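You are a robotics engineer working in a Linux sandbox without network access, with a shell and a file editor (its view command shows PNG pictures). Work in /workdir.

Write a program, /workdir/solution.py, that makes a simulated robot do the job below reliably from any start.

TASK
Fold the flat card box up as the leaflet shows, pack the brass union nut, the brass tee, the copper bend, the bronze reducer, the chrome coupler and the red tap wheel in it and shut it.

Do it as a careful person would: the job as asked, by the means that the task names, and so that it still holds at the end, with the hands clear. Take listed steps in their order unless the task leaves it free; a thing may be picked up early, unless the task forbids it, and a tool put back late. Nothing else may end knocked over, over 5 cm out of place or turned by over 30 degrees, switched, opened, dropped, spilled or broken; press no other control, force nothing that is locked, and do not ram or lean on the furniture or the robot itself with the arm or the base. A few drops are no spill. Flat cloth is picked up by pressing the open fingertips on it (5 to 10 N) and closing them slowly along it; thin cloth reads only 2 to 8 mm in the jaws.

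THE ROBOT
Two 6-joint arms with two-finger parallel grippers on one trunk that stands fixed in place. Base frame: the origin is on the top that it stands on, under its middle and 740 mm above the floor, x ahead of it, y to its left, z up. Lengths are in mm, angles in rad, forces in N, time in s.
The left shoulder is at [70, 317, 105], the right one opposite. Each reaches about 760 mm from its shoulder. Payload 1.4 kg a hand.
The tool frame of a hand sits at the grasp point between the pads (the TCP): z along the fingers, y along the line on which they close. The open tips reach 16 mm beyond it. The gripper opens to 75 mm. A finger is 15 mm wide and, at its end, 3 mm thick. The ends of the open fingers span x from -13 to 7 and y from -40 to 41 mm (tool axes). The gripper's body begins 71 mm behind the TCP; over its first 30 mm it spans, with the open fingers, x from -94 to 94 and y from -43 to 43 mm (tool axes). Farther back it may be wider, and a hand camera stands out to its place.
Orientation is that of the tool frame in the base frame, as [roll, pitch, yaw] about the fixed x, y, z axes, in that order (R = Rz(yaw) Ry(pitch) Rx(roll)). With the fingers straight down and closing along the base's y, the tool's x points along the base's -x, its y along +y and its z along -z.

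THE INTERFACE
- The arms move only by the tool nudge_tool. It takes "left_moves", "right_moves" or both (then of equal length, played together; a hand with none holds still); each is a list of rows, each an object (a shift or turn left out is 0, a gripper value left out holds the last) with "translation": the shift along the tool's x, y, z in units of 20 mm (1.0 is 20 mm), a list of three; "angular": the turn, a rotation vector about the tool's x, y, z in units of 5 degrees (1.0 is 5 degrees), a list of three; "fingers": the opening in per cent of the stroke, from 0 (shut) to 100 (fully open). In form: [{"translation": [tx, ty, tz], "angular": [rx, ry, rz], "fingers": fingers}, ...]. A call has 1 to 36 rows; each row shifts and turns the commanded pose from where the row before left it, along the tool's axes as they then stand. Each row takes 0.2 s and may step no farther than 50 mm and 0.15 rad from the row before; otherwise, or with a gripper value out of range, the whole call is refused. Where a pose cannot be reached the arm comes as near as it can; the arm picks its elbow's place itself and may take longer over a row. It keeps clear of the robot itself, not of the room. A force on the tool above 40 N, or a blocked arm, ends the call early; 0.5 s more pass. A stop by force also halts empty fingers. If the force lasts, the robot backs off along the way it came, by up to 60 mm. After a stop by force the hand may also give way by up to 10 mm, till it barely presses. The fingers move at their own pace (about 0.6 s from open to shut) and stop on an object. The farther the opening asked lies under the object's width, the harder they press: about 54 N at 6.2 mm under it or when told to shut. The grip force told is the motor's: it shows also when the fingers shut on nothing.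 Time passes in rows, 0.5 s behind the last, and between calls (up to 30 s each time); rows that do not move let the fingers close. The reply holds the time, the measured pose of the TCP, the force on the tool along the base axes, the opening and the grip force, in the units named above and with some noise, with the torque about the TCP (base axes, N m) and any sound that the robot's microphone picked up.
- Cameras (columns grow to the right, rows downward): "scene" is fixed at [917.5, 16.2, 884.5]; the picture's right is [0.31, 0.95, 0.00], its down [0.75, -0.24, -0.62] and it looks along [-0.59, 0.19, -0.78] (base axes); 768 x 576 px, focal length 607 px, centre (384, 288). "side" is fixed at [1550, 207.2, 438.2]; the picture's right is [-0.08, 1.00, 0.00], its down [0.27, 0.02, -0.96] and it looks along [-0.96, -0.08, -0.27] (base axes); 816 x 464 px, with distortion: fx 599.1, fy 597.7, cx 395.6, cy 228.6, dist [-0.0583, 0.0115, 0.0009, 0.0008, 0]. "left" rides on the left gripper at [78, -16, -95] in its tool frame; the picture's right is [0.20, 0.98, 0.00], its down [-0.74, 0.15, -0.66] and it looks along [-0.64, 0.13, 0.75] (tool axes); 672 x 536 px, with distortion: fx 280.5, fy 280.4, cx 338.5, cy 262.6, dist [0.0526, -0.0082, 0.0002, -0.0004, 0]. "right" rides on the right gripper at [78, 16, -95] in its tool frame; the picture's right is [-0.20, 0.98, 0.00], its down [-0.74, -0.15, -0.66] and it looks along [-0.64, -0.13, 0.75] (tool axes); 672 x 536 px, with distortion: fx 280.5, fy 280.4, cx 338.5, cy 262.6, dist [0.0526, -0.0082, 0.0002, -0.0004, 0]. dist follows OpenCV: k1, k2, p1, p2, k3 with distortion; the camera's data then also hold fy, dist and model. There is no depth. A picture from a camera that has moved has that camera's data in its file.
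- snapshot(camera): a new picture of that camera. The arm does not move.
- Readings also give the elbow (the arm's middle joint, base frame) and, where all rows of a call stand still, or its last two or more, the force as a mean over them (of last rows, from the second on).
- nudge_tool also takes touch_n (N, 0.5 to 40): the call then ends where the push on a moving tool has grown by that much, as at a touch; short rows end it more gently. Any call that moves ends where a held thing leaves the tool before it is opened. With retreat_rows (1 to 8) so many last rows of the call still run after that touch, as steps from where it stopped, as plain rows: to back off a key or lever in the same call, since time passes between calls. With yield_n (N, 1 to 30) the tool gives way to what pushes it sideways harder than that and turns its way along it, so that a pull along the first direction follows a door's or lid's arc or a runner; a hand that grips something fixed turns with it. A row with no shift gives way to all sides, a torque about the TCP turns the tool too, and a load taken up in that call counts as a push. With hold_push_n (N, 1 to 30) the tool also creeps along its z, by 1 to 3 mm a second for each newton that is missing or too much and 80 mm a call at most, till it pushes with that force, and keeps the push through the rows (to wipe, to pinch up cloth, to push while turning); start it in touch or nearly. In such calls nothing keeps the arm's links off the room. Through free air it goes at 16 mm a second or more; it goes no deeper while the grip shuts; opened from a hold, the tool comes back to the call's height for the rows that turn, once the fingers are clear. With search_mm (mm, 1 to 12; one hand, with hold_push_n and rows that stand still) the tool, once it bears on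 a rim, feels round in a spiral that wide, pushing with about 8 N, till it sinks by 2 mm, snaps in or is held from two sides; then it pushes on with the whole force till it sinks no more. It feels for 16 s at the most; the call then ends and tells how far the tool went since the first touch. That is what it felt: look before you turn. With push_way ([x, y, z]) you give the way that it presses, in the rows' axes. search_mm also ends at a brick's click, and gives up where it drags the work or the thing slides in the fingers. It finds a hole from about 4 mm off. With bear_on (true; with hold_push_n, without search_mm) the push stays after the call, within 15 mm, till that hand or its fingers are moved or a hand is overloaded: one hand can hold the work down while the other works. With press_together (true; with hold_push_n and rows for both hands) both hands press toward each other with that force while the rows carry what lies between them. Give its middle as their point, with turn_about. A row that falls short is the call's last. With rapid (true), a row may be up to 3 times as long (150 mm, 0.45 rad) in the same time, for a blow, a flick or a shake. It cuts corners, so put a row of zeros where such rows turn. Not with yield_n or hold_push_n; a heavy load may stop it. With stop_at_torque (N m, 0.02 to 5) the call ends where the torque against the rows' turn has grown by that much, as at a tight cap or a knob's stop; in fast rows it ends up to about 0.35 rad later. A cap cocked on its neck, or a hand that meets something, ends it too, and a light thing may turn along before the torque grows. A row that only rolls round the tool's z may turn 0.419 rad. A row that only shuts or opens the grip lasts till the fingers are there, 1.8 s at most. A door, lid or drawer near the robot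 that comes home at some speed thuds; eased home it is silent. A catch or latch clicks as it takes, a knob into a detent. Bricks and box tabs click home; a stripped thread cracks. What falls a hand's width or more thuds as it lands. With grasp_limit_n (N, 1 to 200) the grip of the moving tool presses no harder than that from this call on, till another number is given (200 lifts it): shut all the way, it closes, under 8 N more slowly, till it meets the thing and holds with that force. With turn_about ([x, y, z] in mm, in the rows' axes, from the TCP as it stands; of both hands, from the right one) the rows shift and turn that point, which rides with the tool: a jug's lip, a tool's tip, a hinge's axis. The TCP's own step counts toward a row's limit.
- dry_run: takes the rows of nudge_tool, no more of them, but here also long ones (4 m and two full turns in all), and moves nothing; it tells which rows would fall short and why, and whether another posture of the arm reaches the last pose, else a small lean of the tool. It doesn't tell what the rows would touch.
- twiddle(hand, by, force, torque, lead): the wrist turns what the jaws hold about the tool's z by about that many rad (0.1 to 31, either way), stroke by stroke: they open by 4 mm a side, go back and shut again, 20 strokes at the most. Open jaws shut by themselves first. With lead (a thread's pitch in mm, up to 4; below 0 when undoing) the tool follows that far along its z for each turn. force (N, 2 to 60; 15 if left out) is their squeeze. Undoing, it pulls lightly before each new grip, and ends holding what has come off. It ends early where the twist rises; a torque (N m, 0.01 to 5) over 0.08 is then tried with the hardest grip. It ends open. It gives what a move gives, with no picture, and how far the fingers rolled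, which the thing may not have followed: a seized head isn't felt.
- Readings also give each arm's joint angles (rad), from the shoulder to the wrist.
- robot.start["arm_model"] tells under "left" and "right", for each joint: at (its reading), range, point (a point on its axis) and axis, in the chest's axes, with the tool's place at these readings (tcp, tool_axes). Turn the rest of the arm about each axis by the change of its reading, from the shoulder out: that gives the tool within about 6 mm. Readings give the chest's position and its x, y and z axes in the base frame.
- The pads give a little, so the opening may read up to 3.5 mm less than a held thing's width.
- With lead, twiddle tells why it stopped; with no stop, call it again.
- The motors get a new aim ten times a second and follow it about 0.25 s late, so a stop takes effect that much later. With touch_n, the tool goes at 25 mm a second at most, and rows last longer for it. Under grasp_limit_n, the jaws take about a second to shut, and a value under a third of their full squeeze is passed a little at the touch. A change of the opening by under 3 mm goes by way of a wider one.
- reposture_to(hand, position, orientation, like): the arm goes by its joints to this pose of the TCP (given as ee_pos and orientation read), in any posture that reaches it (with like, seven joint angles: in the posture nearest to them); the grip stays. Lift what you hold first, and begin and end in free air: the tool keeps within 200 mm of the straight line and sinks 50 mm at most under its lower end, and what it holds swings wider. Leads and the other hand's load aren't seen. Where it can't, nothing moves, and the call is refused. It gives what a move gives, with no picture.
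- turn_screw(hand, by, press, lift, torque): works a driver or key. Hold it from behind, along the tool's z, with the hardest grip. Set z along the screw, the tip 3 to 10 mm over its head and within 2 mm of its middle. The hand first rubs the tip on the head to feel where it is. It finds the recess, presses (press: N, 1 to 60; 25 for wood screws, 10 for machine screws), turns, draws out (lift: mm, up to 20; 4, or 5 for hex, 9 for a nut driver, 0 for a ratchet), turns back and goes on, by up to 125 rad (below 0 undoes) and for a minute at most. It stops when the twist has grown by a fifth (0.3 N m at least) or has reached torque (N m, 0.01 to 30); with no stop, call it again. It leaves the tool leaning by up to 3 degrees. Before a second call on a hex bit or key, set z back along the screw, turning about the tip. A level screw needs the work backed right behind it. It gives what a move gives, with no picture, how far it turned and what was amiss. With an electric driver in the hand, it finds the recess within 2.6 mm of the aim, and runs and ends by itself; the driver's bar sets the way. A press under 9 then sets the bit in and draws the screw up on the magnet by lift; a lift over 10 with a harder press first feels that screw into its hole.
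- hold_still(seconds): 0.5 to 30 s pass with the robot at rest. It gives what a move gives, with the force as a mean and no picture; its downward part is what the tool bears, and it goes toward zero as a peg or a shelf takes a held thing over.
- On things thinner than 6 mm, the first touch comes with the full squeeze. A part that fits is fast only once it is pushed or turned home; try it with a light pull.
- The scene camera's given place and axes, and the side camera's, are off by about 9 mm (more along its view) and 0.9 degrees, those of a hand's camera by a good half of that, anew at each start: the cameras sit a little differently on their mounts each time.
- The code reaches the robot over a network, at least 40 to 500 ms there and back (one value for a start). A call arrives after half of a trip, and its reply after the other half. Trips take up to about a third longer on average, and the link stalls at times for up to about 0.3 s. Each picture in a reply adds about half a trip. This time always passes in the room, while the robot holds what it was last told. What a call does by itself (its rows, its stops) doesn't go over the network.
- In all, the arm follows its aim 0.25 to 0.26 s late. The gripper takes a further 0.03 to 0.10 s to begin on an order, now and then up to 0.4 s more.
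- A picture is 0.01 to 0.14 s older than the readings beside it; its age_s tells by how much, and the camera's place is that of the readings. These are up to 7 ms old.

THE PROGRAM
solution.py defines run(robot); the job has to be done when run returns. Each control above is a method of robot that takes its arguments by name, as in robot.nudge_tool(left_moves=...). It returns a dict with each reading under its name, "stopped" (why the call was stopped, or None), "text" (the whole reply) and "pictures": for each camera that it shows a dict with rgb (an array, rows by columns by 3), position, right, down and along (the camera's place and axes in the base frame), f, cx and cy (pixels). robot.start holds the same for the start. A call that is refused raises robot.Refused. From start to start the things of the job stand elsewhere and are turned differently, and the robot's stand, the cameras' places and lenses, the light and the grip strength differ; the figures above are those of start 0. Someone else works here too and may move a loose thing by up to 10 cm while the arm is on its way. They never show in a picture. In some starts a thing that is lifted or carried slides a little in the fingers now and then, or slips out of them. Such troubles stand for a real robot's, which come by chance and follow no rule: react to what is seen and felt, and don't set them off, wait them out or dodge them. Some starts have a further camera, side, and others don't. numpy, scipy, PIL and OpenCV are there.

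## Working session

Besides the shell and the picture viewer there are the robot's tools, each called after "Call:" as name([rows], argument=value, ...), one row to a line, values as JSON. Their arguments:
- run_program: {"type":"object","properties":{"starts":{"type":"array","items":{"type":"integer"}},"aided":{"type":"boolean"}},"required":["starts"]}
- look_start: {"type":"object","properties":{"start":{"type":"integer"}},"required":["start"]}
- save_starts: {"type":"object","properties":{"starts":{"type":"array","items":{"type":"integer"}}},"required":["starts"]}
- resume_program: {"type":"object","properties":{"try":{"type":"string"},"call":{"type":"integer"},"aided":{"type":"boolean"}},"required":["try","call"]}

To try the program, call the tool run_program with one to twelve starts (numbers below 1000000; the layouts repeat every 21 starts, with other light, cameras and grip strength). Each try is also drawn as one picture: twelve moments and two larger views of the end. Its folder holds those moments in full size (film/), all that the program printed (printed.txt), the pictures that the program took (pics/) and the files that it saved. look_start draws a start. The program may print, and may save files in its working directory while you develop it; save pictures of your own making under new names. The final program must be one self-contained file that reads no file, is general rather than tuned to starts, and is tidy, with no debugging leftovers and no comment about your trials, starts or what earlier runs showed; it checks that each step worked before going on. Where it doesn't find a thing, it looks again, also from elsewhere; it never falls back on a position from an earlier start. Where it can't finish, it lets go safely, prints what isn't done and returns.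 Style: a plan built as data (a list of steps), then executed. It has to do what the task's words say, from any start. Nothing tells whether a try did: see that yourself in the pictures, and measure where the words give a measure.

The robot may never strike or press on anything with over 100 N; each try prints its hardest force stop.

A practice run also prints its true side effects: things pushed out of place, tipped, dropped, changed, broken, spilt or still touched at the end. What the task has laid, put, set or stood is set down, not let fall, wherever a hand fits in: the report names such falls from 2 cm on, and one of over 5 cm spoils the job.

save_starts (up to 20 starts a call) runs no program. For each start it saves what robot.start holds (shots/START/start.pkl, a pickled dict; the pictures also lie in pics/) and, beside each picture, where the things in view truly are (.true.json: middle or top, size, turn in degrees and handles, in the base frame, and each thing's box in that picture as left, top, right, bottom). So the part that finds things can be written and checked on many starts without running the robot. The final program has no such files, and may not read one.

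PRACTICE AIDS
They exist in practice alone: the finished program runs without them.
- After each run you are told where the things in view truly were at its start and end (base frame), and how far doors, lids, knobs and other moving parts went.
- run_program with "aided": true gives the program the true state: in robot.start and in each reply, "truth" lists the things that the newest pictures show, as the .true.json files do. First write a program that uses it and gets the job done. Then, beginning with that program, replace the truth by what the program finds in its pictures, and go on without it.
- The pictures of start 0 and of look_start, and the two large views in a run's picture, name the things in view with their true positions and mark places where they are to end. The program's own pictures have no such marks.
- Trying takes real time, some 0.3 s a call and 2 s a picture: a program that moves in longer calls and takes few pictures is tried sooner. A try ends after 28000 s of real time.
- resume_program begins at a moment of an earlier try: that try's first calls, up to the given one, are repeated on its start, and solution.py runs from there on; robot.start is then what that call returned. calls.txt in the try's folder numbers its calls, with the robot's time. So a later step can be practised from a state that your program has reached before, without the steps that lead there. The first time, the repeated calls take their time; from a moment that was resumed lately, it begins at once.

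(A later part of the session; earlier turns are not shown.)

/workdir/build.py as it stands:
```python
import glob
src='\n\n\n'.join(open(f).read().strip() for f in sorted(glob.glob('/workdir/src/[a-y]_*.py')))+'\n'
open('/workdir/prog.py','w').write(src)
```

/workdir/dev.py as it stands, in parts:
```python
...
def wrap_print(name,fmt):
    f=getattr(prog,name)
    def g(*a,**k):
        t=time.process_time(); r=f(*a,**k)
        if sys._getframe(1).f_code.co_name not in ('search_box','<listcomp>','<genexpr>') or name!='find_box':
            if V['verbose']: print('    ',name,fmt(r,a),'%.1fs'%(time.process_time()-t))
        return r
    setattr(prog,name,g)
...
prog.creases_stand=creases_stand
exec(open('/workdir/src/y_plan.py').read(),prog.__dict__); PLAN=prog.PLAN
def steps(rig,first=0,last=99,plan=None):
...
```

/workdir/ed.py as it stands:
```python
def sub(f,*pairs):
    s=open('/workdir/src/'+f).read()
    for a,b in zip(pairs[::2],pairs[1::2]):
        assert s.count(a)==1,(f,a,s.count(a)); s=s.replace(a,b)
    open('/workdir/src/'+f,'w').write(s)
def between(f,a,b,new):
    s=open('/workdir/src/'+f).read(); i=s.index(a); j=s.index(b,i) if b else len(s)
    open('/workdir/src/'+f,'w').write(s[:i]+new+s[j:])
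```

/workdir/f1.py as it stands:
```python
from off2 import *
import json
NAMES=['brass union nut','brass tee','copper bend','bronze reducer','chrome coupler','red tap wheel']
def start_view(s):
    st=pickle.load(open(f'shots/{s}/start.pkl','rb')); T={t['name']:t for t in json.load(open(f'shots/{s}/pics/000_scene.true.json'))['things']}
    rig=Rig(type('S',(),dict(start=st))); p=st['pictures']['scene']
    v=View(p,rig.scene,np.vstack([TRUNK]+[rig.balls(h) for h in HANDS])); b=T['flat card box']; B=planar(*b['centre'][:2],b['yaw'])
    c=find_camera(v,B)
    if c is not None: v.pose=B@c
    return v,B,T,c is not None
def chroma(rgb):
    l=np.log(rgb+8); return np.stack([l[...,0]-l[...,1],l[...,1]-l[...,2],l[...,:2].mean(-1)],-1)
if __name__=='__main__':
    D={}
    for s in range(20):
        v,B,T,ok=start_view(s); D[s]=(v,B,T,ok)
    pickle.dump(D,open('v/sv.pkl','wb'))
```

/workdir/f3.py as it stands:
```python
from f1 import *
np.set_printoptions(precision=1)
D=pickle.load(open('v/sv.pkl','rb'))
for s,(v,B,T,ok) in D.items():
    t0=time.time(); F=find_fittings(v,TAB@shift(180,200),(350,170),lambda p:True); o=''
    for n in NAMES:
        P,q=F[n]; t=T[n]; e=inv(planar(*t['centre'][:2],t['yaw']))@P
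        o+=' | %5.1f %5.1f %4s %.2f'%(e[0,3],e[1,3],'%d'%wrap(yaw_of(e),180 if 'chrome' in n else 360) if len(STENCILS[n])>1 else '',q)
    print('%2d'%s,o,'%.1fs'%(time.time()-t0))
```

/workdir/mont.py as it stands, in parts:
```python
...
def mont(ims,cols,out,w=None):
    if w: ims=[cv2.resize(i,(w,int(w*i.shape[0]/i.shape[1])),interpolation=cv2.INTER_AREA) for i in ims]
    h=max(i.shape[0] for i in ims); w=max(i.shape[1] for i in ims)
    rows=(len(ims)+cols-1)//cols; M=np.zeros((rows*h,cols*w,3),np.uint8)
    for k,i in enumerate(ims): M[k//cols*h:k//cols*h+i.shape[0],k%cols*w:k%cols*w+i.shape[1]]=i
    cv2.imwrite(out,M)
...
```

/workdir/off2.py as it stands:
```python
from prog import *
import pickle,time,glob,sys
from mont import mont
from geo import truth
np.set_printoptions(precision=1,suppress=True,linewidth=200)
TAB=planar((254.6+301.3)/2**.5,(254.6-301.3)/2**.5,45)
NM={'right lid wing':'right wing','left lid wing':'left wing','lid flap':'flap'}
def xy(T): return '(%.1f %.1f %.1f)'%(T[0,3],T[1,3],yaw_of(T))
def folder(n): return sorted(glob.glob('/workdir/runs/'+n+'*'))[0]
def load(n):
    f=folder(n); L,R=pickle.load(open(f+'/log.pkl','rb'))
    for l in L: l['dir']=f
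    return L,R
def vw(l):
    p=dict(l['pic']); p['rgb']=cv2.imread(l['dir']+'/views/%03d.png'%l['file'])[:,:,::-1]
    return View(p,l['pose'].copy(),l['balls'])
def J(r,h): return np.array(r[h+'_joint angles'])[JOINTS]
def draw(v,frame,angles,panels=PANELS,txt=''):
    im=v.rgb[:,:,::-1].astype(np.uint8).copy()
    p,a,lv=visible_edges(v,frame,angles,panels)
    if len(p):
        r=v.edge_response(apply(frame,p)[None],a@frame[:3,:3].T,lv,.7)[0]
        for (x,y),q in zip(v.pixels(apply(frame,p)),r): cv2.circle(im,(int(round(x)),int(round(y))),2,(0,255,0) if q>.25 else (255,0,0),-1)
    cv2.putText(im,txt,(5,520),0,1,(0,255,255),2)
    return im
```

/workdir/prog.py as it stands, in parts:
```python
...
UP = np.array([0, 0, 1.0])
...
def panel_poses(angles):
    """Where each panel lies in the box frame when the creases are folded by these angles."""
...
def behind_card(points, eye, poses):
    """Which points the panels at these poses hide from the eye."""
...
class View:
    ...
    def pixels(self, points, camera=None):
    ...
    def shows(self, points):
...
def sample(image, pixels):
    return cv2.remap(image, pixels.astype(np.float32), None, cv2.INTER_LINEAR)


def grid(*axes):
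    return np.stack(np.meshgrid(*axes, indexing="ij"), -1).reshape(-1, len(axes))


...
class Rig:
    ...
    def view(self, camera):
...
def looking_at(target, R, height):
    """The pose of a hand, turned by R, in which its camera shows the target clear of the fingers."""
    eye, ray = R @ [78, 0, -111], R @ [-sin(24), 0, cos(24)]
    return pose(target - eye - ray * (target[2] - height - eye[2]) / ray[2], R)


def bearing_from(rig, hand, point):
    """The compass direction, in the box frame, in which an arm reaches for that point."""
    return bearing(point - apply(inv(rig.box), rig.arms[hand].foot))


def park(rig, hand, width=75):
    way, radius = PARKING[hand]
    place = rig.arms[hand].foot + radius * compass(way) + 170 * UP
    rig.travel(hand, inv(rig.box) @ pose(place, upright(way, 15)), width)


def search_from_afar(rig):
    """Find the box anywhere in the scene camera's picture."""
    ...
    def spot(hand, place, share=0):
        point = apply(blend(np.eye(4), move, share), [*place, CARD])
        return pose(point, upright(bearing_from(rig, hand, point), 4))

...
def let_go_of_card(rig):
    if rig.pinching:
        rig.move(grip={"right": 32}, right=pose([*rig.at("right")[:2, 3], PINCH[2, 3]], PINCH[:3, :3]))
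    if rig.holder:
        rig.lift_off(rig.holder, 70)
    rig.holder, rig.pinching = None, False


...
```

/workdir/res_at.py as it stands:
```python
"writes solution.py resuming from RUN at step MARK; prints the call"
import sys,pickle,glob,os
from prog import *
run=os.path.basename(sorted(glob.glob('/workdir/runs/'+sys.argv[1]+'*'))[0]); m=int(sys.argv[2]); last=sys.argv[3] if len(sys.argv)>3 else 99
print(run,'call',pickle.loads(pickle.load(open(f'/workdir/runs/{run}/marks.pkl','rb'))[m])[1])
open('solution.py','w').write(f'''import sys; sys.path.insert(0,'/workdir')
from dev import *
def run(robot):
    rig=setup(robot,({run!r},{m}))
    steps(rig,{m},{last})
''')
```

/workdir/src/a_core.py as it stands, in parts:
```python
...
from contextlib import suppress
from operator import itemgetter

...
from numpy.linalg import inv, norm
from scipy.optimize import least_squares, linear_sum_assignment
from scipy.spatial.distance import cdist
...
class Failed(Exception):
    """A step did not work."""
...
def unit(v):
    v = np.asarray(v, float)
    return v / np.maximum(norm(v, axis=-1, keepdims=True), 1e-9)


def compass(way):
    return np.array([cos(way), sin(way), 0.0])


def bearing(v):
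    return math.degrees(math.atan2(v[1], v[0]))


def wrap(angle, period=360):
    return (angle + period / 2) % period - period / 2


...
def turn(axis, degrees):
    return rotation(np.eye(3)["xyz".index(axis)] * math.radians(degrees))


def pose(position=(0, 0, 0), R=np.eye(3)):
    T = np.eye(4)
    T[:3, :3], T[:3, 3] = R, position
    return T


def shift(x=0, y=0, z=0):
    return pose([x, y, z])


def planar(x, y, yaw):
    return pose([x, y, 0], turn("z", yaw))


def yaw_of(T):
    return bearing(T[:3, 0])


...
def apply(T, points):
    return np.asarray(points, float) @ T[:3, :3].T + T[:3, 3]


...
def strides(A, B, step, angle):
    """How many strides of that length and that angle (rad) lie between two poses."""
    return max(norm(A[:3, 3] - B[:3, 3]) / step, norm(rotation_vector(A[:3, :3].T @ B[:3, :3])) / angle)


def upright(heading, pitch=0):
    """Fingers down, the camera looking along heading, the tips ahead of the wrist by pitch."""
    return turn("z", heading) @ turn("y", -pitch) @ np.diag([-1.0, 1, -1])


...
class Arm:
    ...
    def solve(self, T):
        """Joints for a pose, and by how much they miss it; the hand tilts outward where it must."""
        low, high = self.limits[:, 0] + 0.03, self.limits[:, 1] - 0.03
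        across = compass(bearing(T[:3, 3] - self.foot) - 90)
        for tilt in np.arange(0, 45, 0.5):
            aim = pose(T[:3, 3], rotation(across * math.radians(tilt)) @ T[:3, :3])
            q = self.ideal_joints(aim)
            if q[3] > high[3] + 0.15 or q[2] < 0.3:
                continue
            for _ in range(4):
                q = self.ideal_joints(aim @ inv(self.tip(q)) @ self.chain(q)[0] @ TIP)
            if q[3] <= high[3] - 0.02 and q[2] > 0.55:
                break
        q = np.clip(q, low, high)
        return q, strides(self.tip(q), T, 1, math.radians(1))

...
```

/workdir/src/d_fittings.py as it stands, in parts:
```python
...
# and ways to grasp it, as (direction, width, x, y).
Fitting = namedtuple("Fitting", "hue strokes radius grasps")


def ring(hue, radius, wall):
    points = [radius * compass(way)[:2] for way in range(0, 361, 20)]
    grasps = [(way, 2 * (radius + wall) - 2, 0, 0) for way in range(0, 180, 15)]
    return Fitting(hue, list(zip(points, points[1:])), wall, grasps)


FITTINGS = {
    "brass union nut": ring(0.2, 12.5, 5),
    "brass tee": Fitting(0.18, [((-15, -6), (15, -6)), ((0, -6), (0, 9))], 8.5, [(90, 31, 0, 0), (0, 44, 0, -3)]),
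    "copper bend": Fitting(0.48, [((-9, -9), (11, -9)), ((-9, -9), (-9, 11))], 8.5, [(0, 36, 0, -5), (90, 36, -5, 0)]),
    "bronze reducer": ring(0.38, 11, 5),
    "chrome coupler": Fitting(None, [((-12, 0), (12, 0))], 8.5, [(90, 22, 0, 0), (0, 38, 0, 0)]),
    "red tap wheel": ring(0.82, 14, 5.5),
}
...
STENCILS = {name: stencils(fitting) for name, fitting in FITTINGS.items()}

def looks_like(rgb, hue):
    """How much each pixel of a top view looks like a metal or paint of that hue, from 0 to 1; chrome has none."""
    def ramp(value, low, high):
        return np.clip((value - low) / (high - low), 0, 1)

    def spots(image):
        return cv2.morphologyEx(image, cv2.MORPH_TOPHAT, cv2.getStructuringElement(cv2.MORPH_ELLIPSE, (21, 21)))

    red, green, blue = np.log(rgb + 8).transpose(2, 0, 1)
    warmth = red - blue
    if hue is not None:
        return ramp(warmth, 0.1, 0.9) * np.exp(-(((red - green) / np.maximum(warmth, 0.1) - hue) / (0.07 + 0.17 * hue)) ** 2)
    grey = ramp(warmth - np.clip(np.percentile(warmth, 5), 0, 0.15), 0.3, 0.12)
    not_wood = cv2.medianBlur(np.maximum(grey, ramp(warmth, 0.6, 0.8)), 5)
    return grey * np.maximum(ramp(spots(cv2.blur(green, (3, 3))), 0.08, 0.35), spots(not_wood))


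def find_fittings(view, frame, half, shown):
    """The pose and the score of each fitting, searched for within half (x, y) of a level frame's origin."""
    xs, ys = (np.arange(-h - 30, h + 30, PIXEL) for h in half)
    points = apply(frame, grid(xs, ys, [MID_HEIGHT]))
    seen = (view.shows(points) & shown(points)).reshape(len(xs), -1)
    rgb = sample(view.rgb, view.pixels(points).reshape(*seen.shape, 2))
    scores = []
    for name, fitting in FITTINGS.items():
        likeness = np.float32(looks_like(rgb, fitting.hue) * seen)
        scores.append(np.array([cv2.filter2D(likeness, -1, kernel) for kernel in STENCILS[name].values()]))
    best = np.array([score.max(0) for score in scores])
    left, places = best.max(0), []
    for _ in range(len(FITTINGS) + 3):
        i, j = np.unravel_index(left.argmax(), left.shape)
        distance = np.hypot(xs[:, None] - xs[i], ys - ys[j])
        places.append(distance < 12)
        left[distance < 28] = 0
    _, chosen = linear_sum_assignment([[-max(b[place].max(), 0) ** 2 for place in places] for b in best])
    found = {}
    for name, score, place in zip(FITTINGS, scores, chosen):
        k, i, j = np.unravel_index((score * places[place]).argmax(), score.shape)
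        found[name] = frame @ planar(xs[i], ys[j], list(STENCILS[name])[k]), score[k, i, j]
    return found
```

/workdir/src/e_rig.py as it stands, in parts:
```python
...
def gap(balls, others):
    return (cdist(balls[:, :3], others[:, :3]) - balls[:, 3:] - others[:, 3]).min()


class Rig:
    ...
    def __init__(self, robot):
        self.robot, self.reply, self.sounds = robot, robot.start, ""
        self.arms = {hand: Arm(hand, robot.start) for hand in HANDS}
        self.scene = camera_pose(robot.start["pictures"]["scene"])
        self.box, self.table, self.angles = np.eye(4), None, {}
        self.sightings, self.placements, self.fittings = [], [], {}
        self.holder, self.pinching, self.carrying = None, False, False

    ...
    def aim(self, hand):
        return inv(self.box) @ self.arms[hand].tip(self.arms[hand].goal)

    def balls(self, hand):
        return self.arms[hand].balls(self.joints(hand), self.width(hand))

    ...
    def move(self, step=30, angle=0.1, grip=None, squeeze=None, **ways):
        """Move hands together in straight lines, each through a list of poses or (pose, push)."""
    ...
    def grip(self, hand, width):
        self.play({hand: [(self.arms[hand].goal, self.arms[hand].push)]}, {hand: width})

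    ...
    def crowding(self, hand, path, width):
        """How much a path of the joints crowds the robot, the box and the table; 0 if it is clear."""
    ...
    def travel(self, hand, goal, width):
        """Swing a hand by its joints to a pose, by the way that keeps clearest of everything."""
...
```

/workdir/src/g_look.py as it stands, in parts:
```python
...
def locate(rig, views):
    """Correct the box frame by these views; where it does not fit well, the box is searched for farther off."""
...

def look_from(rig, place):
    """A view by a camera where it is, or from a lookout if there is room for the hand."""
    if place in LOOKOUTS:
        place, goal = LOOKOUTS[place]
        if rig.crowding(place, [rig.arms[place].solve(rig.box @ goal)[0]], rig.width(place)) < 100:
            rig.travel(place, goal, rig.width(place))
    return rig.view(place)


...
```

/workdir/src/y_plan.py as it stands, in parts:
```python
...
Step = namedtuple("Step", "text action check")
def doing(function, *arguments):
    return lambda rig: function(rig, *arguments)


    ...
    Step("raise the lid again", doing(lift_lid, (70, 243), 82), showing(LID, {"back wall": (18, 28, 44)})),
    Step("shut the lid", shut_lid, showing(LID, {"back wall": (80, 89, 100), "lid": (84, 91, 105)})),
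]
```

```bash
cd /workdir && cat > /tmp/e.py <<'E'
from ed import *
between('d_fittings.py','    scores = []',None,'''    options = []
    for name, fitting in FITTINGS.items():
        likeness = np.float32(looks_like(rgb, fitting.hues) * seen)
        score = np.array([cv2.filter2D(likeness, -1, kernel) for kernel in STENCILS[name].values()])
        options.append([None])
        for _ in range(3):
            k, i, j = np.unravel_index(score.argmax(), score.shape)
            if score[k, i, j] > least:
                options[-1].append((name, xs[i], ys[j], list(STENCILS[name])[k], score[k, i, j]))
            score[:, np.hypot(xs[:, None] - xs[i], ys - ys[j]) < 28] = 0
    choices = ([option for option in choice if option] for choice in product(*options))
    apart = (c for c in choices if all(math.dist(a[1:3], b[1:3]) > 22 for a, b in combinations(c, 2)))
    best = max(apart, key=lambda choice: sum(option[4] ** 2 for option in choice))
    return {name: (frame @ planar(x, y, yaw), score) for name, x, y, yaw, score in best}
''')
sub('d_fittings.py','"hue strokes','"hues strokes','ring(hue,','ring(hues,','Fitting(hue,','Fitting(hues,','ring(0.2,','ring((-0.3, 0.26),','Fitting(0.18','Fitting((-0.3, 0.26)','Fitting(0.48','Fitting((0.45, 0.6)','ring(0.38','ring((0.33, 0.42)','ring(0.82','ring((0.7, 1.05)',
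'(rgb, hue)','(rgb, hues)','if hue is not None:','if hues:','half, shown):','half, shown, least=0.25):',
'        return ramp(warmth, 0.1, 0.9) * np.exp(-(((red - green) / np.maximum(warmth, 0.1) - hue) / (0.07 + 0.17 * hue)) ** 2)\n',
'        hue = (red - green) / np.maximum(warmth, 0.1)\n        return ramp(warmth, 0.1, 0.8) * ramp(abs(hue - np.clip(hue, *hues)), 0.14, 0)\n')
sub('a_core.py','import least_squares, linear_sum_assignment','import least_squares','from operator','from itertools import combinations, product\nfrom operator')
E
python3 /tmp/e.py; python3 build.py; sed -i 's/lambda p:True/lambda p:apply(inv(TAB),p)[:,1]>12/; s/P,q=F\[n\]/P,q=F.get(n,(np.eye(4),0))/' f3.py; python3 f3.py
```

```text
 0  |  -3.2  -3.1      0.80 |  -1.6  -2.3    1 0.78 |  -1.8  -0.5    1 0.80 |  -0.7  -1.8      0.78 |  -4.2  -3.6    1 0.75 |  -2.6  -3.8      0.82 1.0s
 1  |   0.5   2.4      0.59 |   0.4   0.7   -2 0.66 |   0.9   1.5   -2 0.75 |   2.2   2.8      0.76 |   0.4  -3.0   -2 0.76 |   0.9  -0.9      0.78 0.8s
 2  |  -3.1   0.1      0.81 |  -3.0   1.1    3 0.85 |  -0.2   1.4    3 0.80 |   0.2   0.2      0.76 |  -5.8   0.5    3 0.88 |  -2.9  -0.2      0.83 0.8s
 3  |   2.9   0.8      0.35 |  -0.9  -0.7   -1 0.84 |  -0.4  -1.3   -1 0.94 |   0.6  -0.2      0.79 |  -2.5  -2.3   -1 0.85 |  -2.4  -1.5      0.81 1.0s
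 4  |   0.5   0.9      0.78 |  -1.1   1.1    1 0.74 |   0.1   1.9    1 0.73 |  -1.5   1.2      0.76 |   7.1  -1.0    1 0.87 |   4.5  -0.5      0.72 0.8s
 5  |  53.1  -4.4      0.34 | -60.5   1.3 -101 0.68 |  -0.4  14.2  -11 0.57 |  -2.2  -6.3      0.63 |   1.5   6.8    9 0.73 |   2.7   8.4      0.56 0.9s
 6  |  -0.8  -0.9      0.58 |  -0.4  -1.2   -2 0.64 |   1.1  -0.1   -1 0.61 |  -1.1  -1.4      0.77 |   6.6   0.3   -2 0.78 |   2.7  -0.7      0.76 0.8s
 7  |   2.7   0.6      0.67 |  -2.5  -0.5   -4 0.74 |  -1.4   0.8   -4 0.80 |   3.1   0.3      0.72 |  -8.7  -2.1    5 0.88 |  -6.4  -2.2      0.74 0.8s
 8  |   1.0  -8.9      0.63 |   2.7  -0.1   -1 0.70 |   3.1   3.8   -1 0.73 |   1.9   3.6      0.66 |   1.6  -9.3   -1 0.77 |   1.2  -7.0      0.52 1.0s
 9  |  -1.6  -0.6      0.87 |  -1.5  -2.1    0 0.88 |  -1.0  -1.9    0 0.90 |   1.1  -3.5      0.83 |  -0.9  -0.7    0 0.81 |  -0.8  -2.1      0.85 0.9s
10  |   1.2  -2.2      0.90 |   0.5  -1.5    0 0.90 |   0.2   7.0    0 0.64 |  -0.8  -0.7      0.89 |   2.4  -3.6    0 0.86 |   1.7  -2.8      0.77 1.0s
11  |  -2.7  -1.4      0.70 |  -4.1  -0.1   -1 0.75 |  -2.1  -0.5    0 0.72 |  -3.9  -1.2      0.62 |  -1.2 -109.1   -1 0.75 |  -8.0   4.3      0.63 0.9s
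12  |   0.4  -0.4      0.78 |   0.2  -1.9    5 0.76 |   1.1  -1.9    5 0.87 |   4.5  -1.4      0.73 |  -5.1  -1.7    4 0.85 |  -1.0  -2.7      0.77 1.0s
13  |  -0.5  -0.4      0.76 |  -0.4   0.4   -4 0.70 |   1.5  -0.1    5 0.83 |   1.5  -0.1      0.78 |  -3.1  -1.8   -4 0.87 |  -0.8  -1.7      0.75 0.9s
14  |   2.3   5.9      0.64 |  -6.9  -5.2 -138 0.69 |  -0.1  -3.2   41 0.67 |   2.3   4.9      0.70 | -230.3 -458.8   -8 0.78 |  -7.3  -4.1      0.65 1.0s
15  |  -1.3  -0.3      0.80 |  -0.8   0.4    3 0.76 |   0.5  -0.1    3 0.81 |   1.5  -1.5      0.77 |  -4.0   1.7   -7 0.86 |  -0.5  -0.6      0.73 0.8s
16  |  -2.3   2.9      0.81 |  -2.8   3.0    1 0.82 |  -0.7   3.3    1 0.88 | -456.8 -309.5      0.00 |  -4.1   4.3    1 0.87 |  -2.5   3.3      0.84 0.9s
17  |   3.7  -1.5      0.76 |   4.2  -0.7   -1 0.68 |   1.0  -0.1   -1 0.66 |   1.0  -2.7      0.75 |   9.9  -0.3    0 0.85 |   9.2   1.5      0.68 1.0s
18  |   3.4   0.5      0.75 |   3.0   1.6    5 0.87 |   2.5   1.9    5 0.69 |   2.1  -1.8      0.77 |  79.7  32.7  -34 0.47 |   3.7   2.8      0.77 0.9s
19  |  -1.3  -0.7      0.80 |  -0.8  -1.6   -2 0.78 |  -1.8  -1.1   -2 0.77 |  -0.8  -4.9      0.74 |  -2.0   0.7   -2 0.81 |  -0.6   0.5      0.67 1.1s
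```

```bash
cd /workdir && cat > src/d_fittings.py <<'E'
# ---------------------------------------------------------------- seeing the fittings

# Hues: the range of red's share in its warmth. Balls of that radius about the cores make up its shape.
# Grasps: the direction of closing, the width there, and the place (x, y).
Fitting = namedtuple("Fitting", "hues cores radius grasps")


def ring(hues, width, height):
    cores = [(width / 2 - 4) * compass(way) + z * UP for way in range(0, 360, 15) for z in (4 - height / 2, 0, height / 2 - 4)]
    return Fitting(hues, np.array(cores), 4.5, [(way, width, 0, 0) for way in range(0, 180, 15)])


def pipes(hues, ends, grasps):
    return Fitting(hues, np.vstack([np.linspace([*a, 0], [*b, 0], 10) for a, b in ends]), 8.5, grasps)


BRASS = (-0.3, 0.26)
FITTINGS = {
    "brass union nut": ring(BRASS, 34, 15),
    "brass tee": pipes(BRASS, [((-16, -6), (16, -6)), ((0, -6), (0, 9))], [(90, 31, 0, 0), (0, 44, 0, -3)]),
    "copper bend": pipes((0.45, 0.6), [((-9, -9), (11, -9)), ((-9, -9), (-9, 11))], [(0, 36, 0, -5), (90, 36, -5, 0)]),
    "bronze reducer": ring((0.33, 0.42), 31, 20),
    "chrome coupler": pipes(None, [((-12, 0), (12, 0))], [(90, 22, 0, 0), (0, 38, 0, 0)]),
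    "red tap wheel": ring((0.7, 1.05), 38, 15),
}
PIXEL = 1.5             # of a top view
MID_HEIGHT = 12.5
PATCH = grid(*[np.arange(-24, 25) * PIXEL] * 2, [0])


def looks_like(rgb, seen, hues):
    """How much each pixel of a top view looks like metal or paint of those hues, from 0 to 1; chrome has none."""
    def ramp(value, low, high):
        return np.float32(np.clip((value - low) / (high - low), 0, 1))

    def spots(image):
        return cv2.morphologyEx(image, cv2.MORPH_TOPHAT, cv2.getStructuringElement(cv2.MORPH_ELLIPSE, (21, 21)))

    red, green, blue = np.log(rgb + 8).transpose(2, 0, 1)
    warmth = red - blue
    if hues:
        hue = (red - green) / np.maximum(warmth, 0.1)
        return seen * ramp(warmth, 0.1, 0.8) * ramp(abs(hue - np.clip(hue, *hues)), 0.14, 0)
    wood = np.clip(np.percentile(warmth[seen], 70), 0.36, 0.65)
    grey = ramp(warmth - wood, -0.13, -0.27)
    not_wood = cv2.medianBlur(np.maximum(grey, ramp(warmth - wood, 0.15, 0.35)), 5)
    bright = ramp(spots(cv2.blur(green, (3, 3))), 0.08, 0.35)
    return seen * grey * np.maximum(bright, spots(not_wood) * ramp(green - np.median(green[seen]), -0.8, -0.3))


def stencil(cores, radius, ray):
    """A kernel that gives the mean over a shape, as it shows along that ray, less the mean around it."""
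    across = np.eye(3) - np.outer(ray, ray)
    beyond = cdist(PATCH @ across, cores @ across).min(1).reshape(49, 49) - radius
    on, around = beyond < 0, (beyond > 2) & (beyond < 8)
    return np.float32(on / on.sum() - around / around.sum())


def matches(fitting, likeness, corner, eye):
    """The best few (score, x, y, yaw) of a fitting in a top view that begins at corner and is seen from eye."""
    blobs = cv2.GaussianBlur(likeness, (0, 0), 6) - cv2.GaussianBlur(likeness, (0, 0), 14)
    padded = np.pad(likeness, 32)
    for _ in range(3):
        i, j = np.unravel_index(blobs.argmax(), blobs.shape)
        cv2.circle(blobs, (int(j), int(i)), 20, -1, -1)
        place = corner + PIXEL * np.array([i, j, 0])
        yaws = range(0, 360, 6) if len(fitting.grasps) < 3 else [0]
        kernels = (stencil(fitting.cores @ turn("z", -yaw), fitting.radius, unit(place - eye)) for yaw in yaws)
        score = np.array([cv2.matchTemplate(padded[i:i + 65, j:j + 65], kernel, cv2.TM_CCORR) for kernel in kernels])
        k, *offset = np.unravel_index(score.argmax(), score.shape)
        yield score.max(), *(place[:2] + PIXEL * (np.array(offset) - 8)), yaws[k]


def find_fittings(view, frame, half, free):
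    """The poses and scores of the fittings within half (x, y) of a level frame's origin, at points that are free."""
    axes = [np.arange(-h, h, PIXEL) for h in half]
    points = apply(frame, grid(*axes, [MID_HEIGHT]))
    seen = (view.shows(points) & free(points)).reshape(len(axes[0]), -1)
    if not seen.any():
        return {}
    rgb = sample(view.rgb, view.pixels(points).reshape(*seen.shape, 2))
    corner, eye = np.array([-half[0], -half[1], MID_HEIGHT]), apply(inv(frame), view.pose[:3, 3])
    options = [[None] + [(name, *match) for match in matches(fitting, looks_like(rgb, seen, fitting.hues), corner, eye)
                         if match[0] > 0.28] for name, fitting in FITTINGS.items()]
    choices = ([option for option in choice if option] for choice in product(*options))
    apart = (c for c in choices if all(math.dist(a[2:4], b[2:4]) > 22 for a, b in combinations(c, 2)))
    best = max(apart, key=lambda choice: sum(option[1] ** 2 for option in choice))
    return {name: (frame @ planar(*place), score) for name, score, *place in best}
E
python3 build.py; sed -i 's/(350,170)/(380,200)/' f3.py; sed -i "s/len(STENCILS\[n\])>1/len(FITTINGS[n].grasps)<3/" f3.py; python3 f3.py
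```

```text
 0  |  -3.2  -3.1      0.87 |  -2.5  -3.5    3 0.79 |  -1.8  -0.5   -3 0.83 |  -1.7  -2.9      0.84 |  -5.2  -4.7    3 0.72 |  -3.7  -2.8      0.89 0.8s
 1  |  -0.0   1.1      0.63 |   0.4   0.7    2 0.69 |   0.9   1.5    2 0.77 |   1.6   1.4      0.76 |   0.9  -1.6    2 0.72 |   0.9  -0.9      0.85 0.5s
 2  |  -3.1   0.1      0.88 |  -3.0   1.1    0 0.91 |  -0.2   1.4    0 0.83 |  -1.3   0.4      0.83 |  -5.8   0.5    0 0.87 |  -2.9  -0.2      0.94 0.5s
 3  |   1.4   0.8      0.30 |  -2.4  -0.7   -1 0.88 |  -0.4  -1.3    4 0.94 |  -1.0  -1.6      0.76 |  -2.5  -2.3   -1 0.87 |  -2.4  -1.5      0.91 0.5s
 4  |   2.6   0.3      0.88 |   2.2   1.3    1 0.85 |   2.1   1.4    1 0.86 |   0.5   0.7      0.84 |   7.1  -1.0    1 0.84 |   2.4   0.0      0.85 0.6s
 5  |   0.3   1.0      0.81 |  -3.4   0.2 -127 0.53 | -12.2   9.1  131 0.53 |  -0.2   3.0      0.69 |   0.8   5.5   10 0.81 |  -1.4  -1.4      0.63 0.5s
 6  |   1.9  -2.0      0.56 |   2.9  -1.0   -4 0.69 |   3.0   0.8    3 0.68 |   2.3  -1.1      0.77 |  74.5 -100.0    2 0.81 |   2.7  -0.7      0.84 0.5s
 7  |  -1.7  -1.4      0.95 |  -4.0  -0.6    0 0.91 |  -1.4   0.8    0 0.88 |  -2.7  -1.8      0.87 |  -8.7  -2.1    5 0.87 |  -3.6  -0.4      0.89 0.5s
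 8  |   1.9  -4.4      0.81 |   1.8  -4.5    1 0.79 |   3.7  -0.9   -5 0.85 |   0.4  -3.7      0.74 |   0.7  -6.0    7 0.77 |   2.6   0.4      0.67 0.6s
 9  |  -1.6  -0.6      0.91 |  -1.5  -2.1   -2 0.89 |  -1.0  -1.9   -2 0.91 |  -0.6  -2.2      0.79 |  -2.4  -0.9   -2 0.81 |   0.7  -1.8      0.92 0.5s
10  |   1.2  -2.2      0.94 |   0.5  -1.5    2 0.86 |   0.5   8.5   -4 0.62 |   0.4  -2.4      0.84 |   2.4  -3.6   -4 0.89 |   1.7  -2.8      0.90 0.5s
11  |  -4.8  -0.8      0.75 |  -4.8   1.3   -1 0.77 |  -2.9   0.8    0 0.78 |  -4.6   0.1      0.60 |  80.7 -108.3    5 0.77 |  -3.7  -0.2      0.77 0.5s
12  |   0.4  -0.4      0.94 |   0.2  -1.9   -1 0.88 |   1.1  -1.9    5 0.91 |   1.2  -1.5      0.87 | -381.8 -312.7   47 0.39 |   1.0  -2.0      0.87 0.5s
13  |  -2.1  -1.8      0.79 |  -0.5  -1.1   -4 0.74 |   0.1   0.0    1 0.86 |   0.0   0.0      0.83 |  -3.1  -1.8   -4 0.85 |  -0.8  -1.7      0.83 0.5s
14  |  -3.2  -0.9      0.85 |  -3.3  -1.2   -2 0.86 |  -1.2  -0.1    4 0.84 |  -3.0  -0.4      0.85 |  -7.1  -2.4   -2 0.81 |  -3.8  -0.1      0.82 0.5s
15  |  -1.3  -0.3      0.86 |  -0.8   0.4    0 0.82 |   0.5  -0.1    0 0.84 |  -0.3  -0.4      0.84 |  -4.0   1.7    1 0.84 |  -0.5  -0.6      0.83 0.5s
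16  |  -2.3   2.9      0.77 |  -1.7   4.0    0 0.81 |  -0.7   3.3    0 0.88 | -456.8 -309.5      0.00 |  -4.1   4.3    0 0.86 |  -3.5   4.4      0.88 0.7s
17  |   3.7  -1.5      0.90 |   4.2  -0.7    1 0.79 |   6.4  -0.8    7 0.78 |   3.1  -2.6      0.81 |   9.9  -0.3    1 0.80 |   4.0   0.1      0.84 0.6s
18  |   4.9   0.9      0.78 |   3.0   1.6   -3 0.90 |   2.5   1.9    3 0.75 |   3.1  -0.0      0.80 |   4.2   1.6    3 0.82 |   0.8   2.0      0.89 0.5s
19  |  -1.3  -0.7      0.92 |  -2.2  -1.3    0 0.85 |  -1.8  -1.1    0 0.88 |  -0.2  -2.0      0.82 |  -2.0   0.7    0 0.82 |  -1.5  -3.9      0.80 0.5s
```

```bash
cd /workdir && cat > f4.py <<'E'
from f1 import *
D=pickle.load(open('v/sv.pkl','rb')); ims=[]
for s in map(int,sys.argv[1:]):
    v,B,T,ok=D[s]; ax=[np.arange(-h,h,PIXEL) for h in (380,200)]; sp=apply(TAB@shift(180,200),grid(*ax,[13]))
    seen=(v.shows(sp)&(apply(inv(TAB),sp)[:,1]>12)).reshape(len(ax[0]),-1); rgb=sample(v.rgb,v.pixels(sp).reshape(*seen.shape,2))
    ims+=[np.rot90(x).copy() for x in (rgb[...,::-1].astype(np.uint8),cv2.cvtColor(np.uint8(looks_like(rgb,seen,None)*200+55*~seen),cv2.COLOR_GRAY2BGR))]
mont(ims,4,'v/a.png',500)
E
python3 f4.py 6 11 12 5 14 18
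```

```text
(no output)
```

View /workdir/v/a.png

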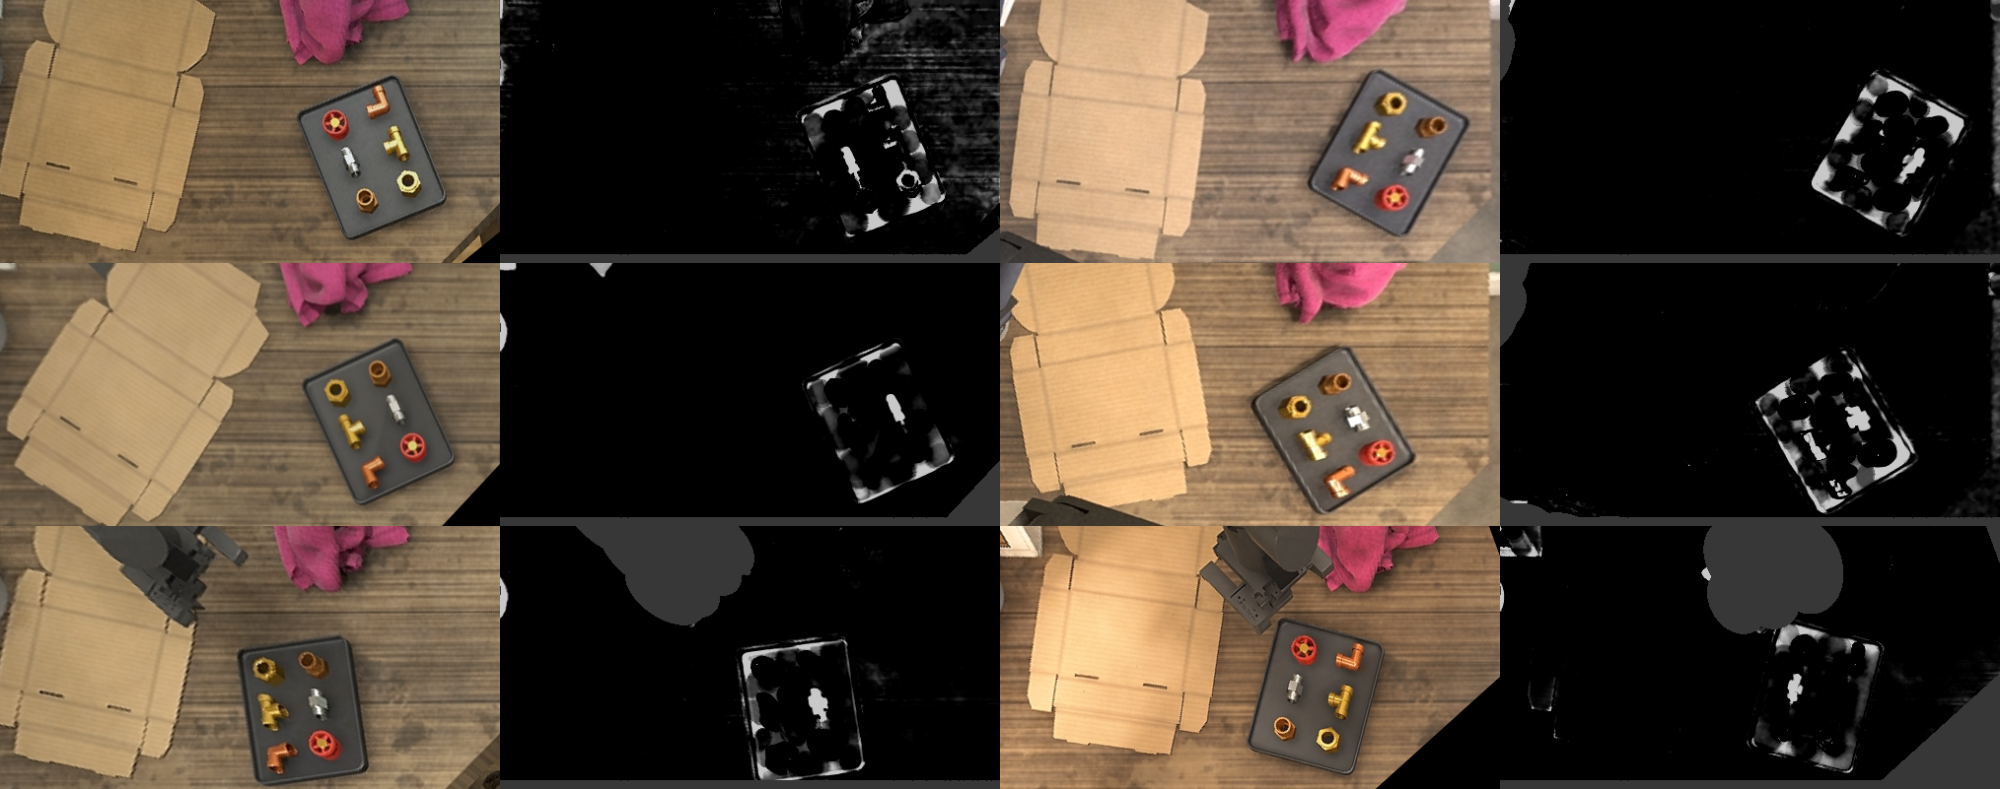

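```bash
cd /workdir && cat > /tmp/e.py <<'E'
from ed import *
between('d_fittings.py','    wood = np.clip','def stencil','''    wood = np.clip(np.percentile(warmth[seen], 70), 0.36, 0.65)
    grey = ramp(warmth - wood, -0.13, -0.27)
    # On the grey tray chrome shows by its brightness, on wood and card as a small grey spot.
    tray = cv2.GaussianBlur(grey * green, (0, 0), 14) / (cv2.GaussianBlur(grey, (0, 0), 14) + 1e-6)
    not_wood = cv2.medianBlur(np.maximum(grey, ramp(warmth - wood, 0.15, 0.35)), 5)
    spots = cv2.morphologyEx(not_wood, cv2.MORPH_TOPHAT, cv2.getStructuringElement(cv2.MORPH_ELLIPSE, (23, 23)))
    return seen * grey * np.maximum(ramp(green - tray, 0.08, 0.3), spots * ramp(green - np.median(green[seen]), -0.8, -0.3))


''')
between('d_fittings.py','    def spots(image)','    red, green','')
sub('d_fittings.py','''    for _ in range(3):
        i, j''','''    for _ in range(4):
        i, j''')
E
python3 /tmp/e.py; python3 build.py; sed -i 's/TAB@shift(180,200),(380,200)/TAB@shift(190,185),(350,185)/' f3.py; python3 f3.py | cut -c1-3,100-130,155-
```

```text
 0  |  -4.8  -5.1    3 0.62 |  -3.
 1  |  -0.9 -99.5    2 0.71 |   0.
 2  |  -5.8   0.0   -6 0.71 |  -2.
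 3  |  -2.5  -2.8   -1 0.75 |  -2.
 4  |   6.3  -1.5    1 0.72 |   1.
 5  |   0.5   5.1   10 0.76 |  -0.
 6  |   6.2  -0.7    2 0.62 |   2.
 7  |  -8.7  -2.5    5 0.77 |  -3.
 8  |   0.5  -7.0    7 0.78 |   2.
 9  |  -1.4  -0.8   -8 0.72 |   0.
10  |   2.9  -3.7   -4 0.78 |   2.
11  |  -9.2   4.3   -7 0.64 |  -3.
12  |  -5.3  -2.2    4 0.75 |   0.
13  |  -3.1  -0.8   -4 0.70 |  -0.
14  |  -7.2  -2.9    3 0.78 |  -3.
15  |  -4.5   1.6   -5 0.74 |   0.
16 1 |  -4.4   3.9    0 0.76 |  -3
17  |  10.2   0.1    1 0.71 |   4.
18  |   5.5   2.4    3 0.60 |   1.
19  |  -1.0   0.5    0 0.78 |  -0.
```

```bash
cd /workdir && sed -i 's/(380,200)\]/(200,150)]/; s/TAB@shift(180,200)/TAB@shift(330,150)/' f4.py && python3 f4.py 1 6 18 11
```

```text
(no output)
```

View /workdir/v/a.png

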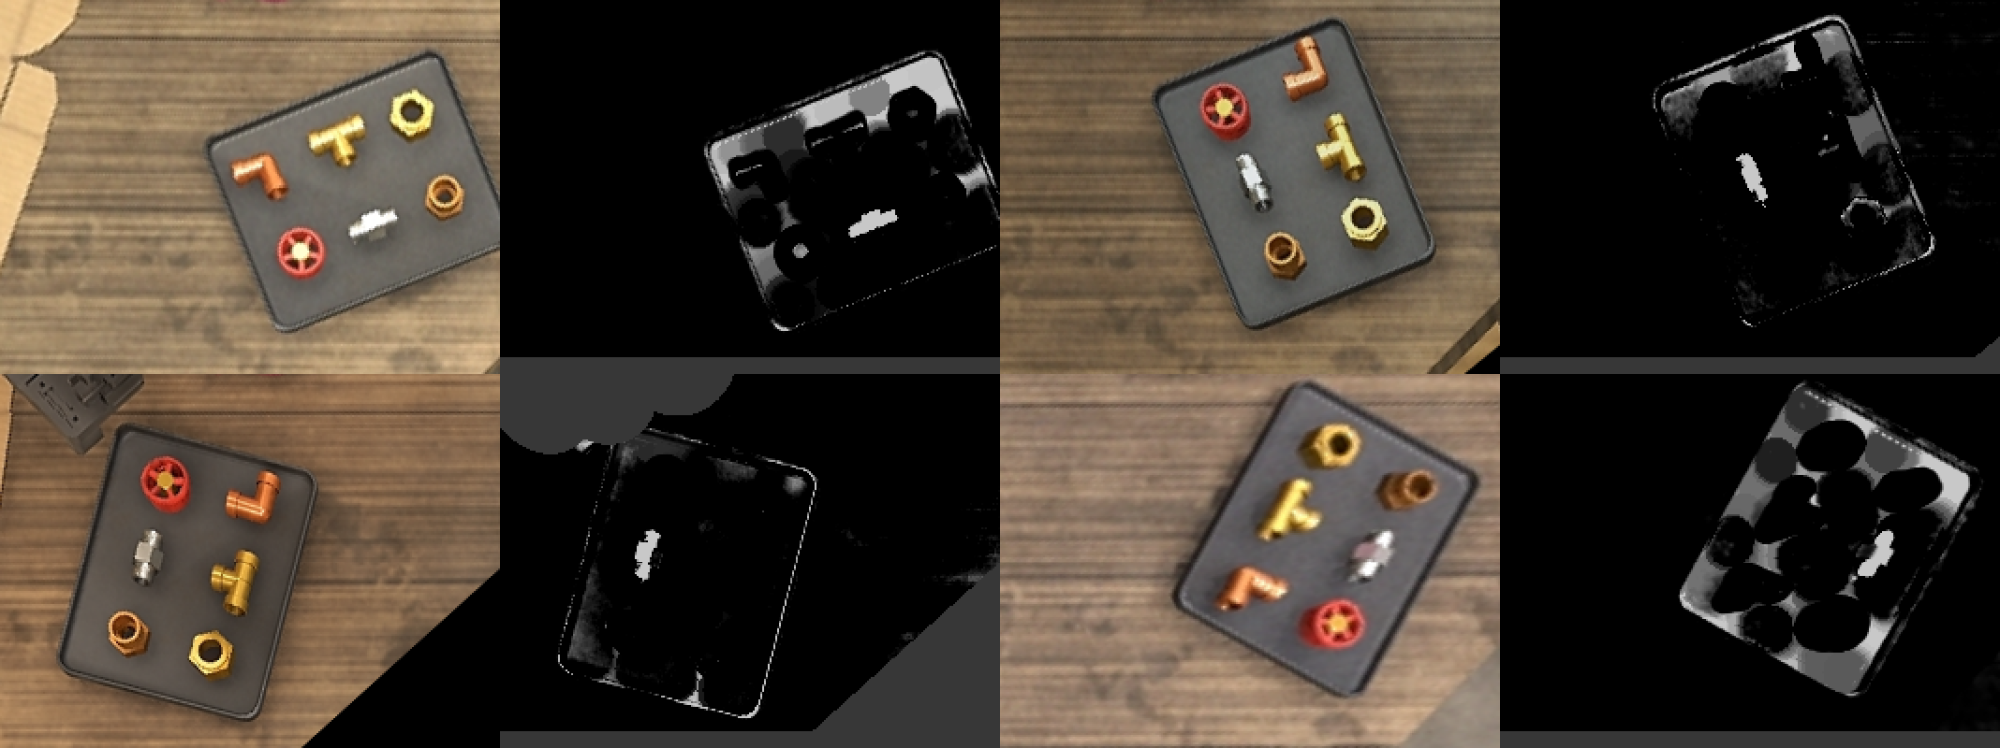

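```bash
cd /workdir && cat > /tmp/e.py <<'E'
from ed import *
between('d_fittings.py','    # On the grey tray','def stencil','''    # On the grey tray chrome shows by its brightness, on wood and card as a lone grey spot.
    share = cv2.GaussianBlur(grey, (0, 0), 18)
    tray = cv2.GaussianBlur(grey * green, (0, 0), 18) / (share + 1e-6)
    lone = ramp(share, 0.26, 0.18) * ramp(green - np.median(green[seen]), -0.8, -0.3)
    return seen * grey * np.maximum(ramp(green - tray, 0.08, 0.3), lone)


''')
sub('y_plan.py','''    Step("shut the lid"''','''    *[Step(f"pack the {name}", doing(pack, name), doing(packed, name)) for name in FITTINGS],
    Step("shut the lid"''')
E
python3 /tmp/e.py; cat > src/k_pack.py <<'E'
# ---------------------------------------------------------------- packing

SLOTS = [(-52, 33), (0, 33), (52, 33), (-52, -13), (0, -13), (52, -13), (-26, -25), (26, -25)]
OVER_THE_BOX = pose([0, 25, 95], upright(-90, 10))
BESIDE_THE_BOX = pose([155, 5, 66], upright(-60, 20))
SEARCH_SPOTS = [(280, 150), (130, 110), (420, 170), (280, 60), (200, 260)]      # in the table frame


def note_fittings(rig, view, frame, half):
    """Note where the fittings lie that a view shows about a frame, and return their names."""
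    eye, poses = apply(inv(rig.box), view.pose[:3, 3]), panel_poses(rig.angles)

    def free(points):
        return (apply(inv(rig.table), points)[:, 1] > 5) & ~behind_card(apply(inv(rig.box), points), eye, poses)

    found = find_fittings(view, frame, half, free)
    for name, (place, score) in found.items():
        if score > 0.42 or name in rig.fittings and strides(place, rig.fittings[name], 15, 9) < 1:
            rig.fittings[name] = place
    return list(found)


def in_the_box(rig, name):
    return name in rig.fittings and (abs((inv(rig.box) @ rig.fittings[name])[:2, 3]) < [90, 62]).all()


def look_into_box(rig):
    rig.travel("left", OVER_THE_BOX, 62)
    view = rig.view("left")
    locate(rig, [view])
    note_fittings(rig, view, rig.box, (96, 66))


def search_for(rig, name):
    """Look for a fitting from afar, then in the box, then over the table from close by."""
    note_fittings(rig, rig.view("scene"), rig.table @ shift(190, 185), (350, 185))
    if name not in rig.fittings:
        look_into_box(rig)
    for spot in SEARCH_SPOTS:
        if name in rig.fittings:
            return
        frame = rig.table @ shift(*spot)
        target = (inv(rig.box) @ frame)[:3, 3]
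        rig.travel("left", looking_at(target, upright(bearing_from(rig, "left", target) + 15, 15), 110), 62)
        note_fittings(rig, rig.view("left"), frame, (150, 150))
    if name not in rig.fittings:
        raise Failed(f"the {name} is not to be seen")


def grasp_for(rig, name):
    """The best grasp of a fitting that the left hand reaches: its pose and its width."""
    arm, place = rig.arms["left"], inv(rig.box) @ rig.fittings[name]
    others = [[*T[:2, 3], MID_HEIGHT, 19] for other, T in rig.fittings.items() if other != name]
    reach, present = bearing_from(rig, "left", place[:3, 3]), bearing(rig.aim("left")[:3, 1]) - 90
    grasps = []
    for way, width, x, y in FITTINGS[name].grasps:
        heading = reach + wrap(yaw_of(place) + way + 90 - reach, 180)
        for pitch in range(15, 50, 5):
            tip = pose(apply(place, [x, y, MID_HEIGHT]), upright(heading, pitch)) @ shift(4, 0, 6)
            tip[2, 3] = 6
            joints, misses = zip(*(arm.solve(rig.box @ shift(z=z) @ tip) for z in (0, 40)))
            if max(misses) < 1.5:
                room = gap(arm.balls(joints[0], width + 16), np.array(others)) if others else 9
                cost = pitch + 0.2 * abs(heading - reach - 15) + 0.1 * abs(wrap(heading - present)) + 0.3 * width
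                cost += 4 * max(-room, 0) + 0.05 * rig.crowding("left", joints[:1], width + 16)
                grasps.append((cost + 30 * rig.missed.count((name, way)), way, tip, width))
                break
    if not grasps:
        raise Failed(f"the {name} is out of reach")
    return min(grasps, key=itemgetter(0))[1:]


def pick_up(rig, name):
    """Hover over a fitting till it shows where it is expected, then take it; False if it lies in the box."""
    for _ in range(6):
        if name not in rig.fittings:
            search_for(rig, name)
        if in_the_box(rig, name):
            return False
        _, expected, width = grasp_for(rig, name)
        rig.travel("left", shift(z=72) @ expected, width + 16)
        note_fittings(rig, rig.view("left"), rig.fittings.pop(name), (135, 135))
        if name in rig.fittings:
            way, tip, width = grasp_for(rig, name)
            if strides(tip, expected, 15, 0.3) < 1:
                break
    else:
        raise Failed(f"the {name} does not stay in one place")
    rig.move(step=14, grip={"left": width + 16}, left=[shift(z=26) @ tip, tip])
    rig.grip("left", 0)
    del rig.fittings[name]
    if abs(rig.width("left") - width + 1) > 7:
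        rig.missed.append((name, way))
        raise Failed(f"the {name} is not between the jaws")
    rig.carrying = True
    rig.move(step=15, left=shift(z=40) @ tip)
    return True


def pack(rig, name):
    if rig.holder:
        let_go_of_card(rig)
        park(rig, "right", 32)
    if not pick_up(rig, name):
        return
    width = rig.width("left")
    taken = np.array([(inv(rig.box) @ T)[:2, 3] for T in rig.fittings.values()] + [(999, 999)])
    slot = pose([*max(SLOTS, key=lambda slot: min(norm(taken - slot, axis=1).min(), 36)), 5.5], upright(-90, 17))
    rig.move(step=35, angle=0.12, left=BESIDE_THE_BOX)
    keep_track(rig, ["left", "scene"])
    rig.move(step=35, angle=0.12, left=shift(z=61) @ slot)
    keep_track(rig, ["left"])
    if rig.width("left") < width / 2:
        raise Failed(f"the {name} has slipped out of the jaws")
    rig.move(step=14, left=[shift(z=55) @ slot, shift(z=14) @ slot, (slot, -UP)])
    rig.carrying = False
    rig.grip("left", rig.width("left") + 9)
    rig.move(step=20, left=shift(z=62) @ slot)
    rig.fittings[name] = rig.box @ slot


def packed(rig, name):
    """Whether a fitting shows in the box."""
    rig.fittings.pop(name, None)
    look_into_box(rig)
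    return in_the_box(rig, name)
E
cat > /tmp/e.py <<'E'
from ed import *
sub('e_rig.py','self.sightings, self.placements, self.fittings = [], [], {}','self.sightings, self.placements, self.fittings, self.missed = [], [], {}, []')
sub('g_look.py','def look_from','''def keep_track(rig, cameras):
    """Correct the box frame by these cameras where they are; if they do not show the box, search for it."""
    if not locate(rig, [rig.view(camera) for camera in cameras]):
        search_from_afar(rig)


def look_from''')
between('k_pack.py','    found = find_fittings','def in_the_box','''    for name, (place, score) in find_fittings(view, frame, half, free).items():
        if score > 0.42:
            rig.fittings[name] = place


''')
sub('k_pack.py',' about a frame, and return their names.',' about a frame.','its pose and its width','its direction, the pose and the width')
E
python3 /tmp/e.py; python3 build.py; python3 f3.py | cut -c1-3,100-130,155- | tr '\n' ' '
cat >> dev.py <<'E'
def ff(r,a):
    rig=V['rig']; T=rig.robot.truth; o=[]
    for n,(P,q) in r.items():
        t=T.get(n) or rig.robot.known.get(n); e=''
        if t:
            E=inv(rig.table@inv(TAB)@planar(*t['centre'][:2],t['yaw']))@P; e=' e(%.0f %.0f%s)'%(E[0,3],E[1,3],' %.0f'%yaw_of(E) if len(FITTINGS[n].grasps)<3 else '')
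        o.append('%s %.2f%s'%(n.split()[-1],q,e))
    return ', '.join(o)
wrap_print('find_fittings',ff)
wrap_print('grasp_for',lambda r,a:'%s way %d w%d head %.0f pitch %.0f at %s'%(a[1],r[0],r[2],bearing(r[1][:3,1])-90,np.degrees(np.arccos(-r[1][2,2])),r[1][:2,3]))
E
python3 res_at.py 065 22 28
```

```text
 0  |  -4.8  -5.1    3 0.63 |  -3.  1  |  -0.6  -2.6    2 0.65 |   0.  2  |  -5.8   0.0   -6 0.73 |  -2.  3  |  -2.5  -2.8   -1 0.77 |  -2.  4  |   6.3  -1.5    1 0.73 |   1.  5  |   0.5   5.1   10 0.77 |  -0.  6  |   6.2  -0.7    2 0.62 |   2.  7  |  -8.7  -2.5    5 0.80 |  -3.  8  |   0.5  -7.0    7 0.81 |   2.  9  |  -1.4  -0.8   -8 0.74 |   0. 10  |   2.9  -3.7   -4 0.80 |   2. 11  |  -9.2   4.3   -7 0.67 |  -3. 12  |  -5.3  -2.2    4 0.76 |   0. 13  |  -3.2  -2.3   -4 0.71 |  -0. 14  |  -7.2  -2.9   -2 0.80 |  -3. 15  |  -4.5   1.6   -5 0.77 |   0. 16 1 |  -4.4   3.9    0 0.78 |  -3 17  |  10.2   0.1    1 0.73 |   4. 18  |   5.5   2.4    3 0.62 |   1. 19  |  -1.0   0.5    0 0.80 |  -0. 065_start12 call 356
```

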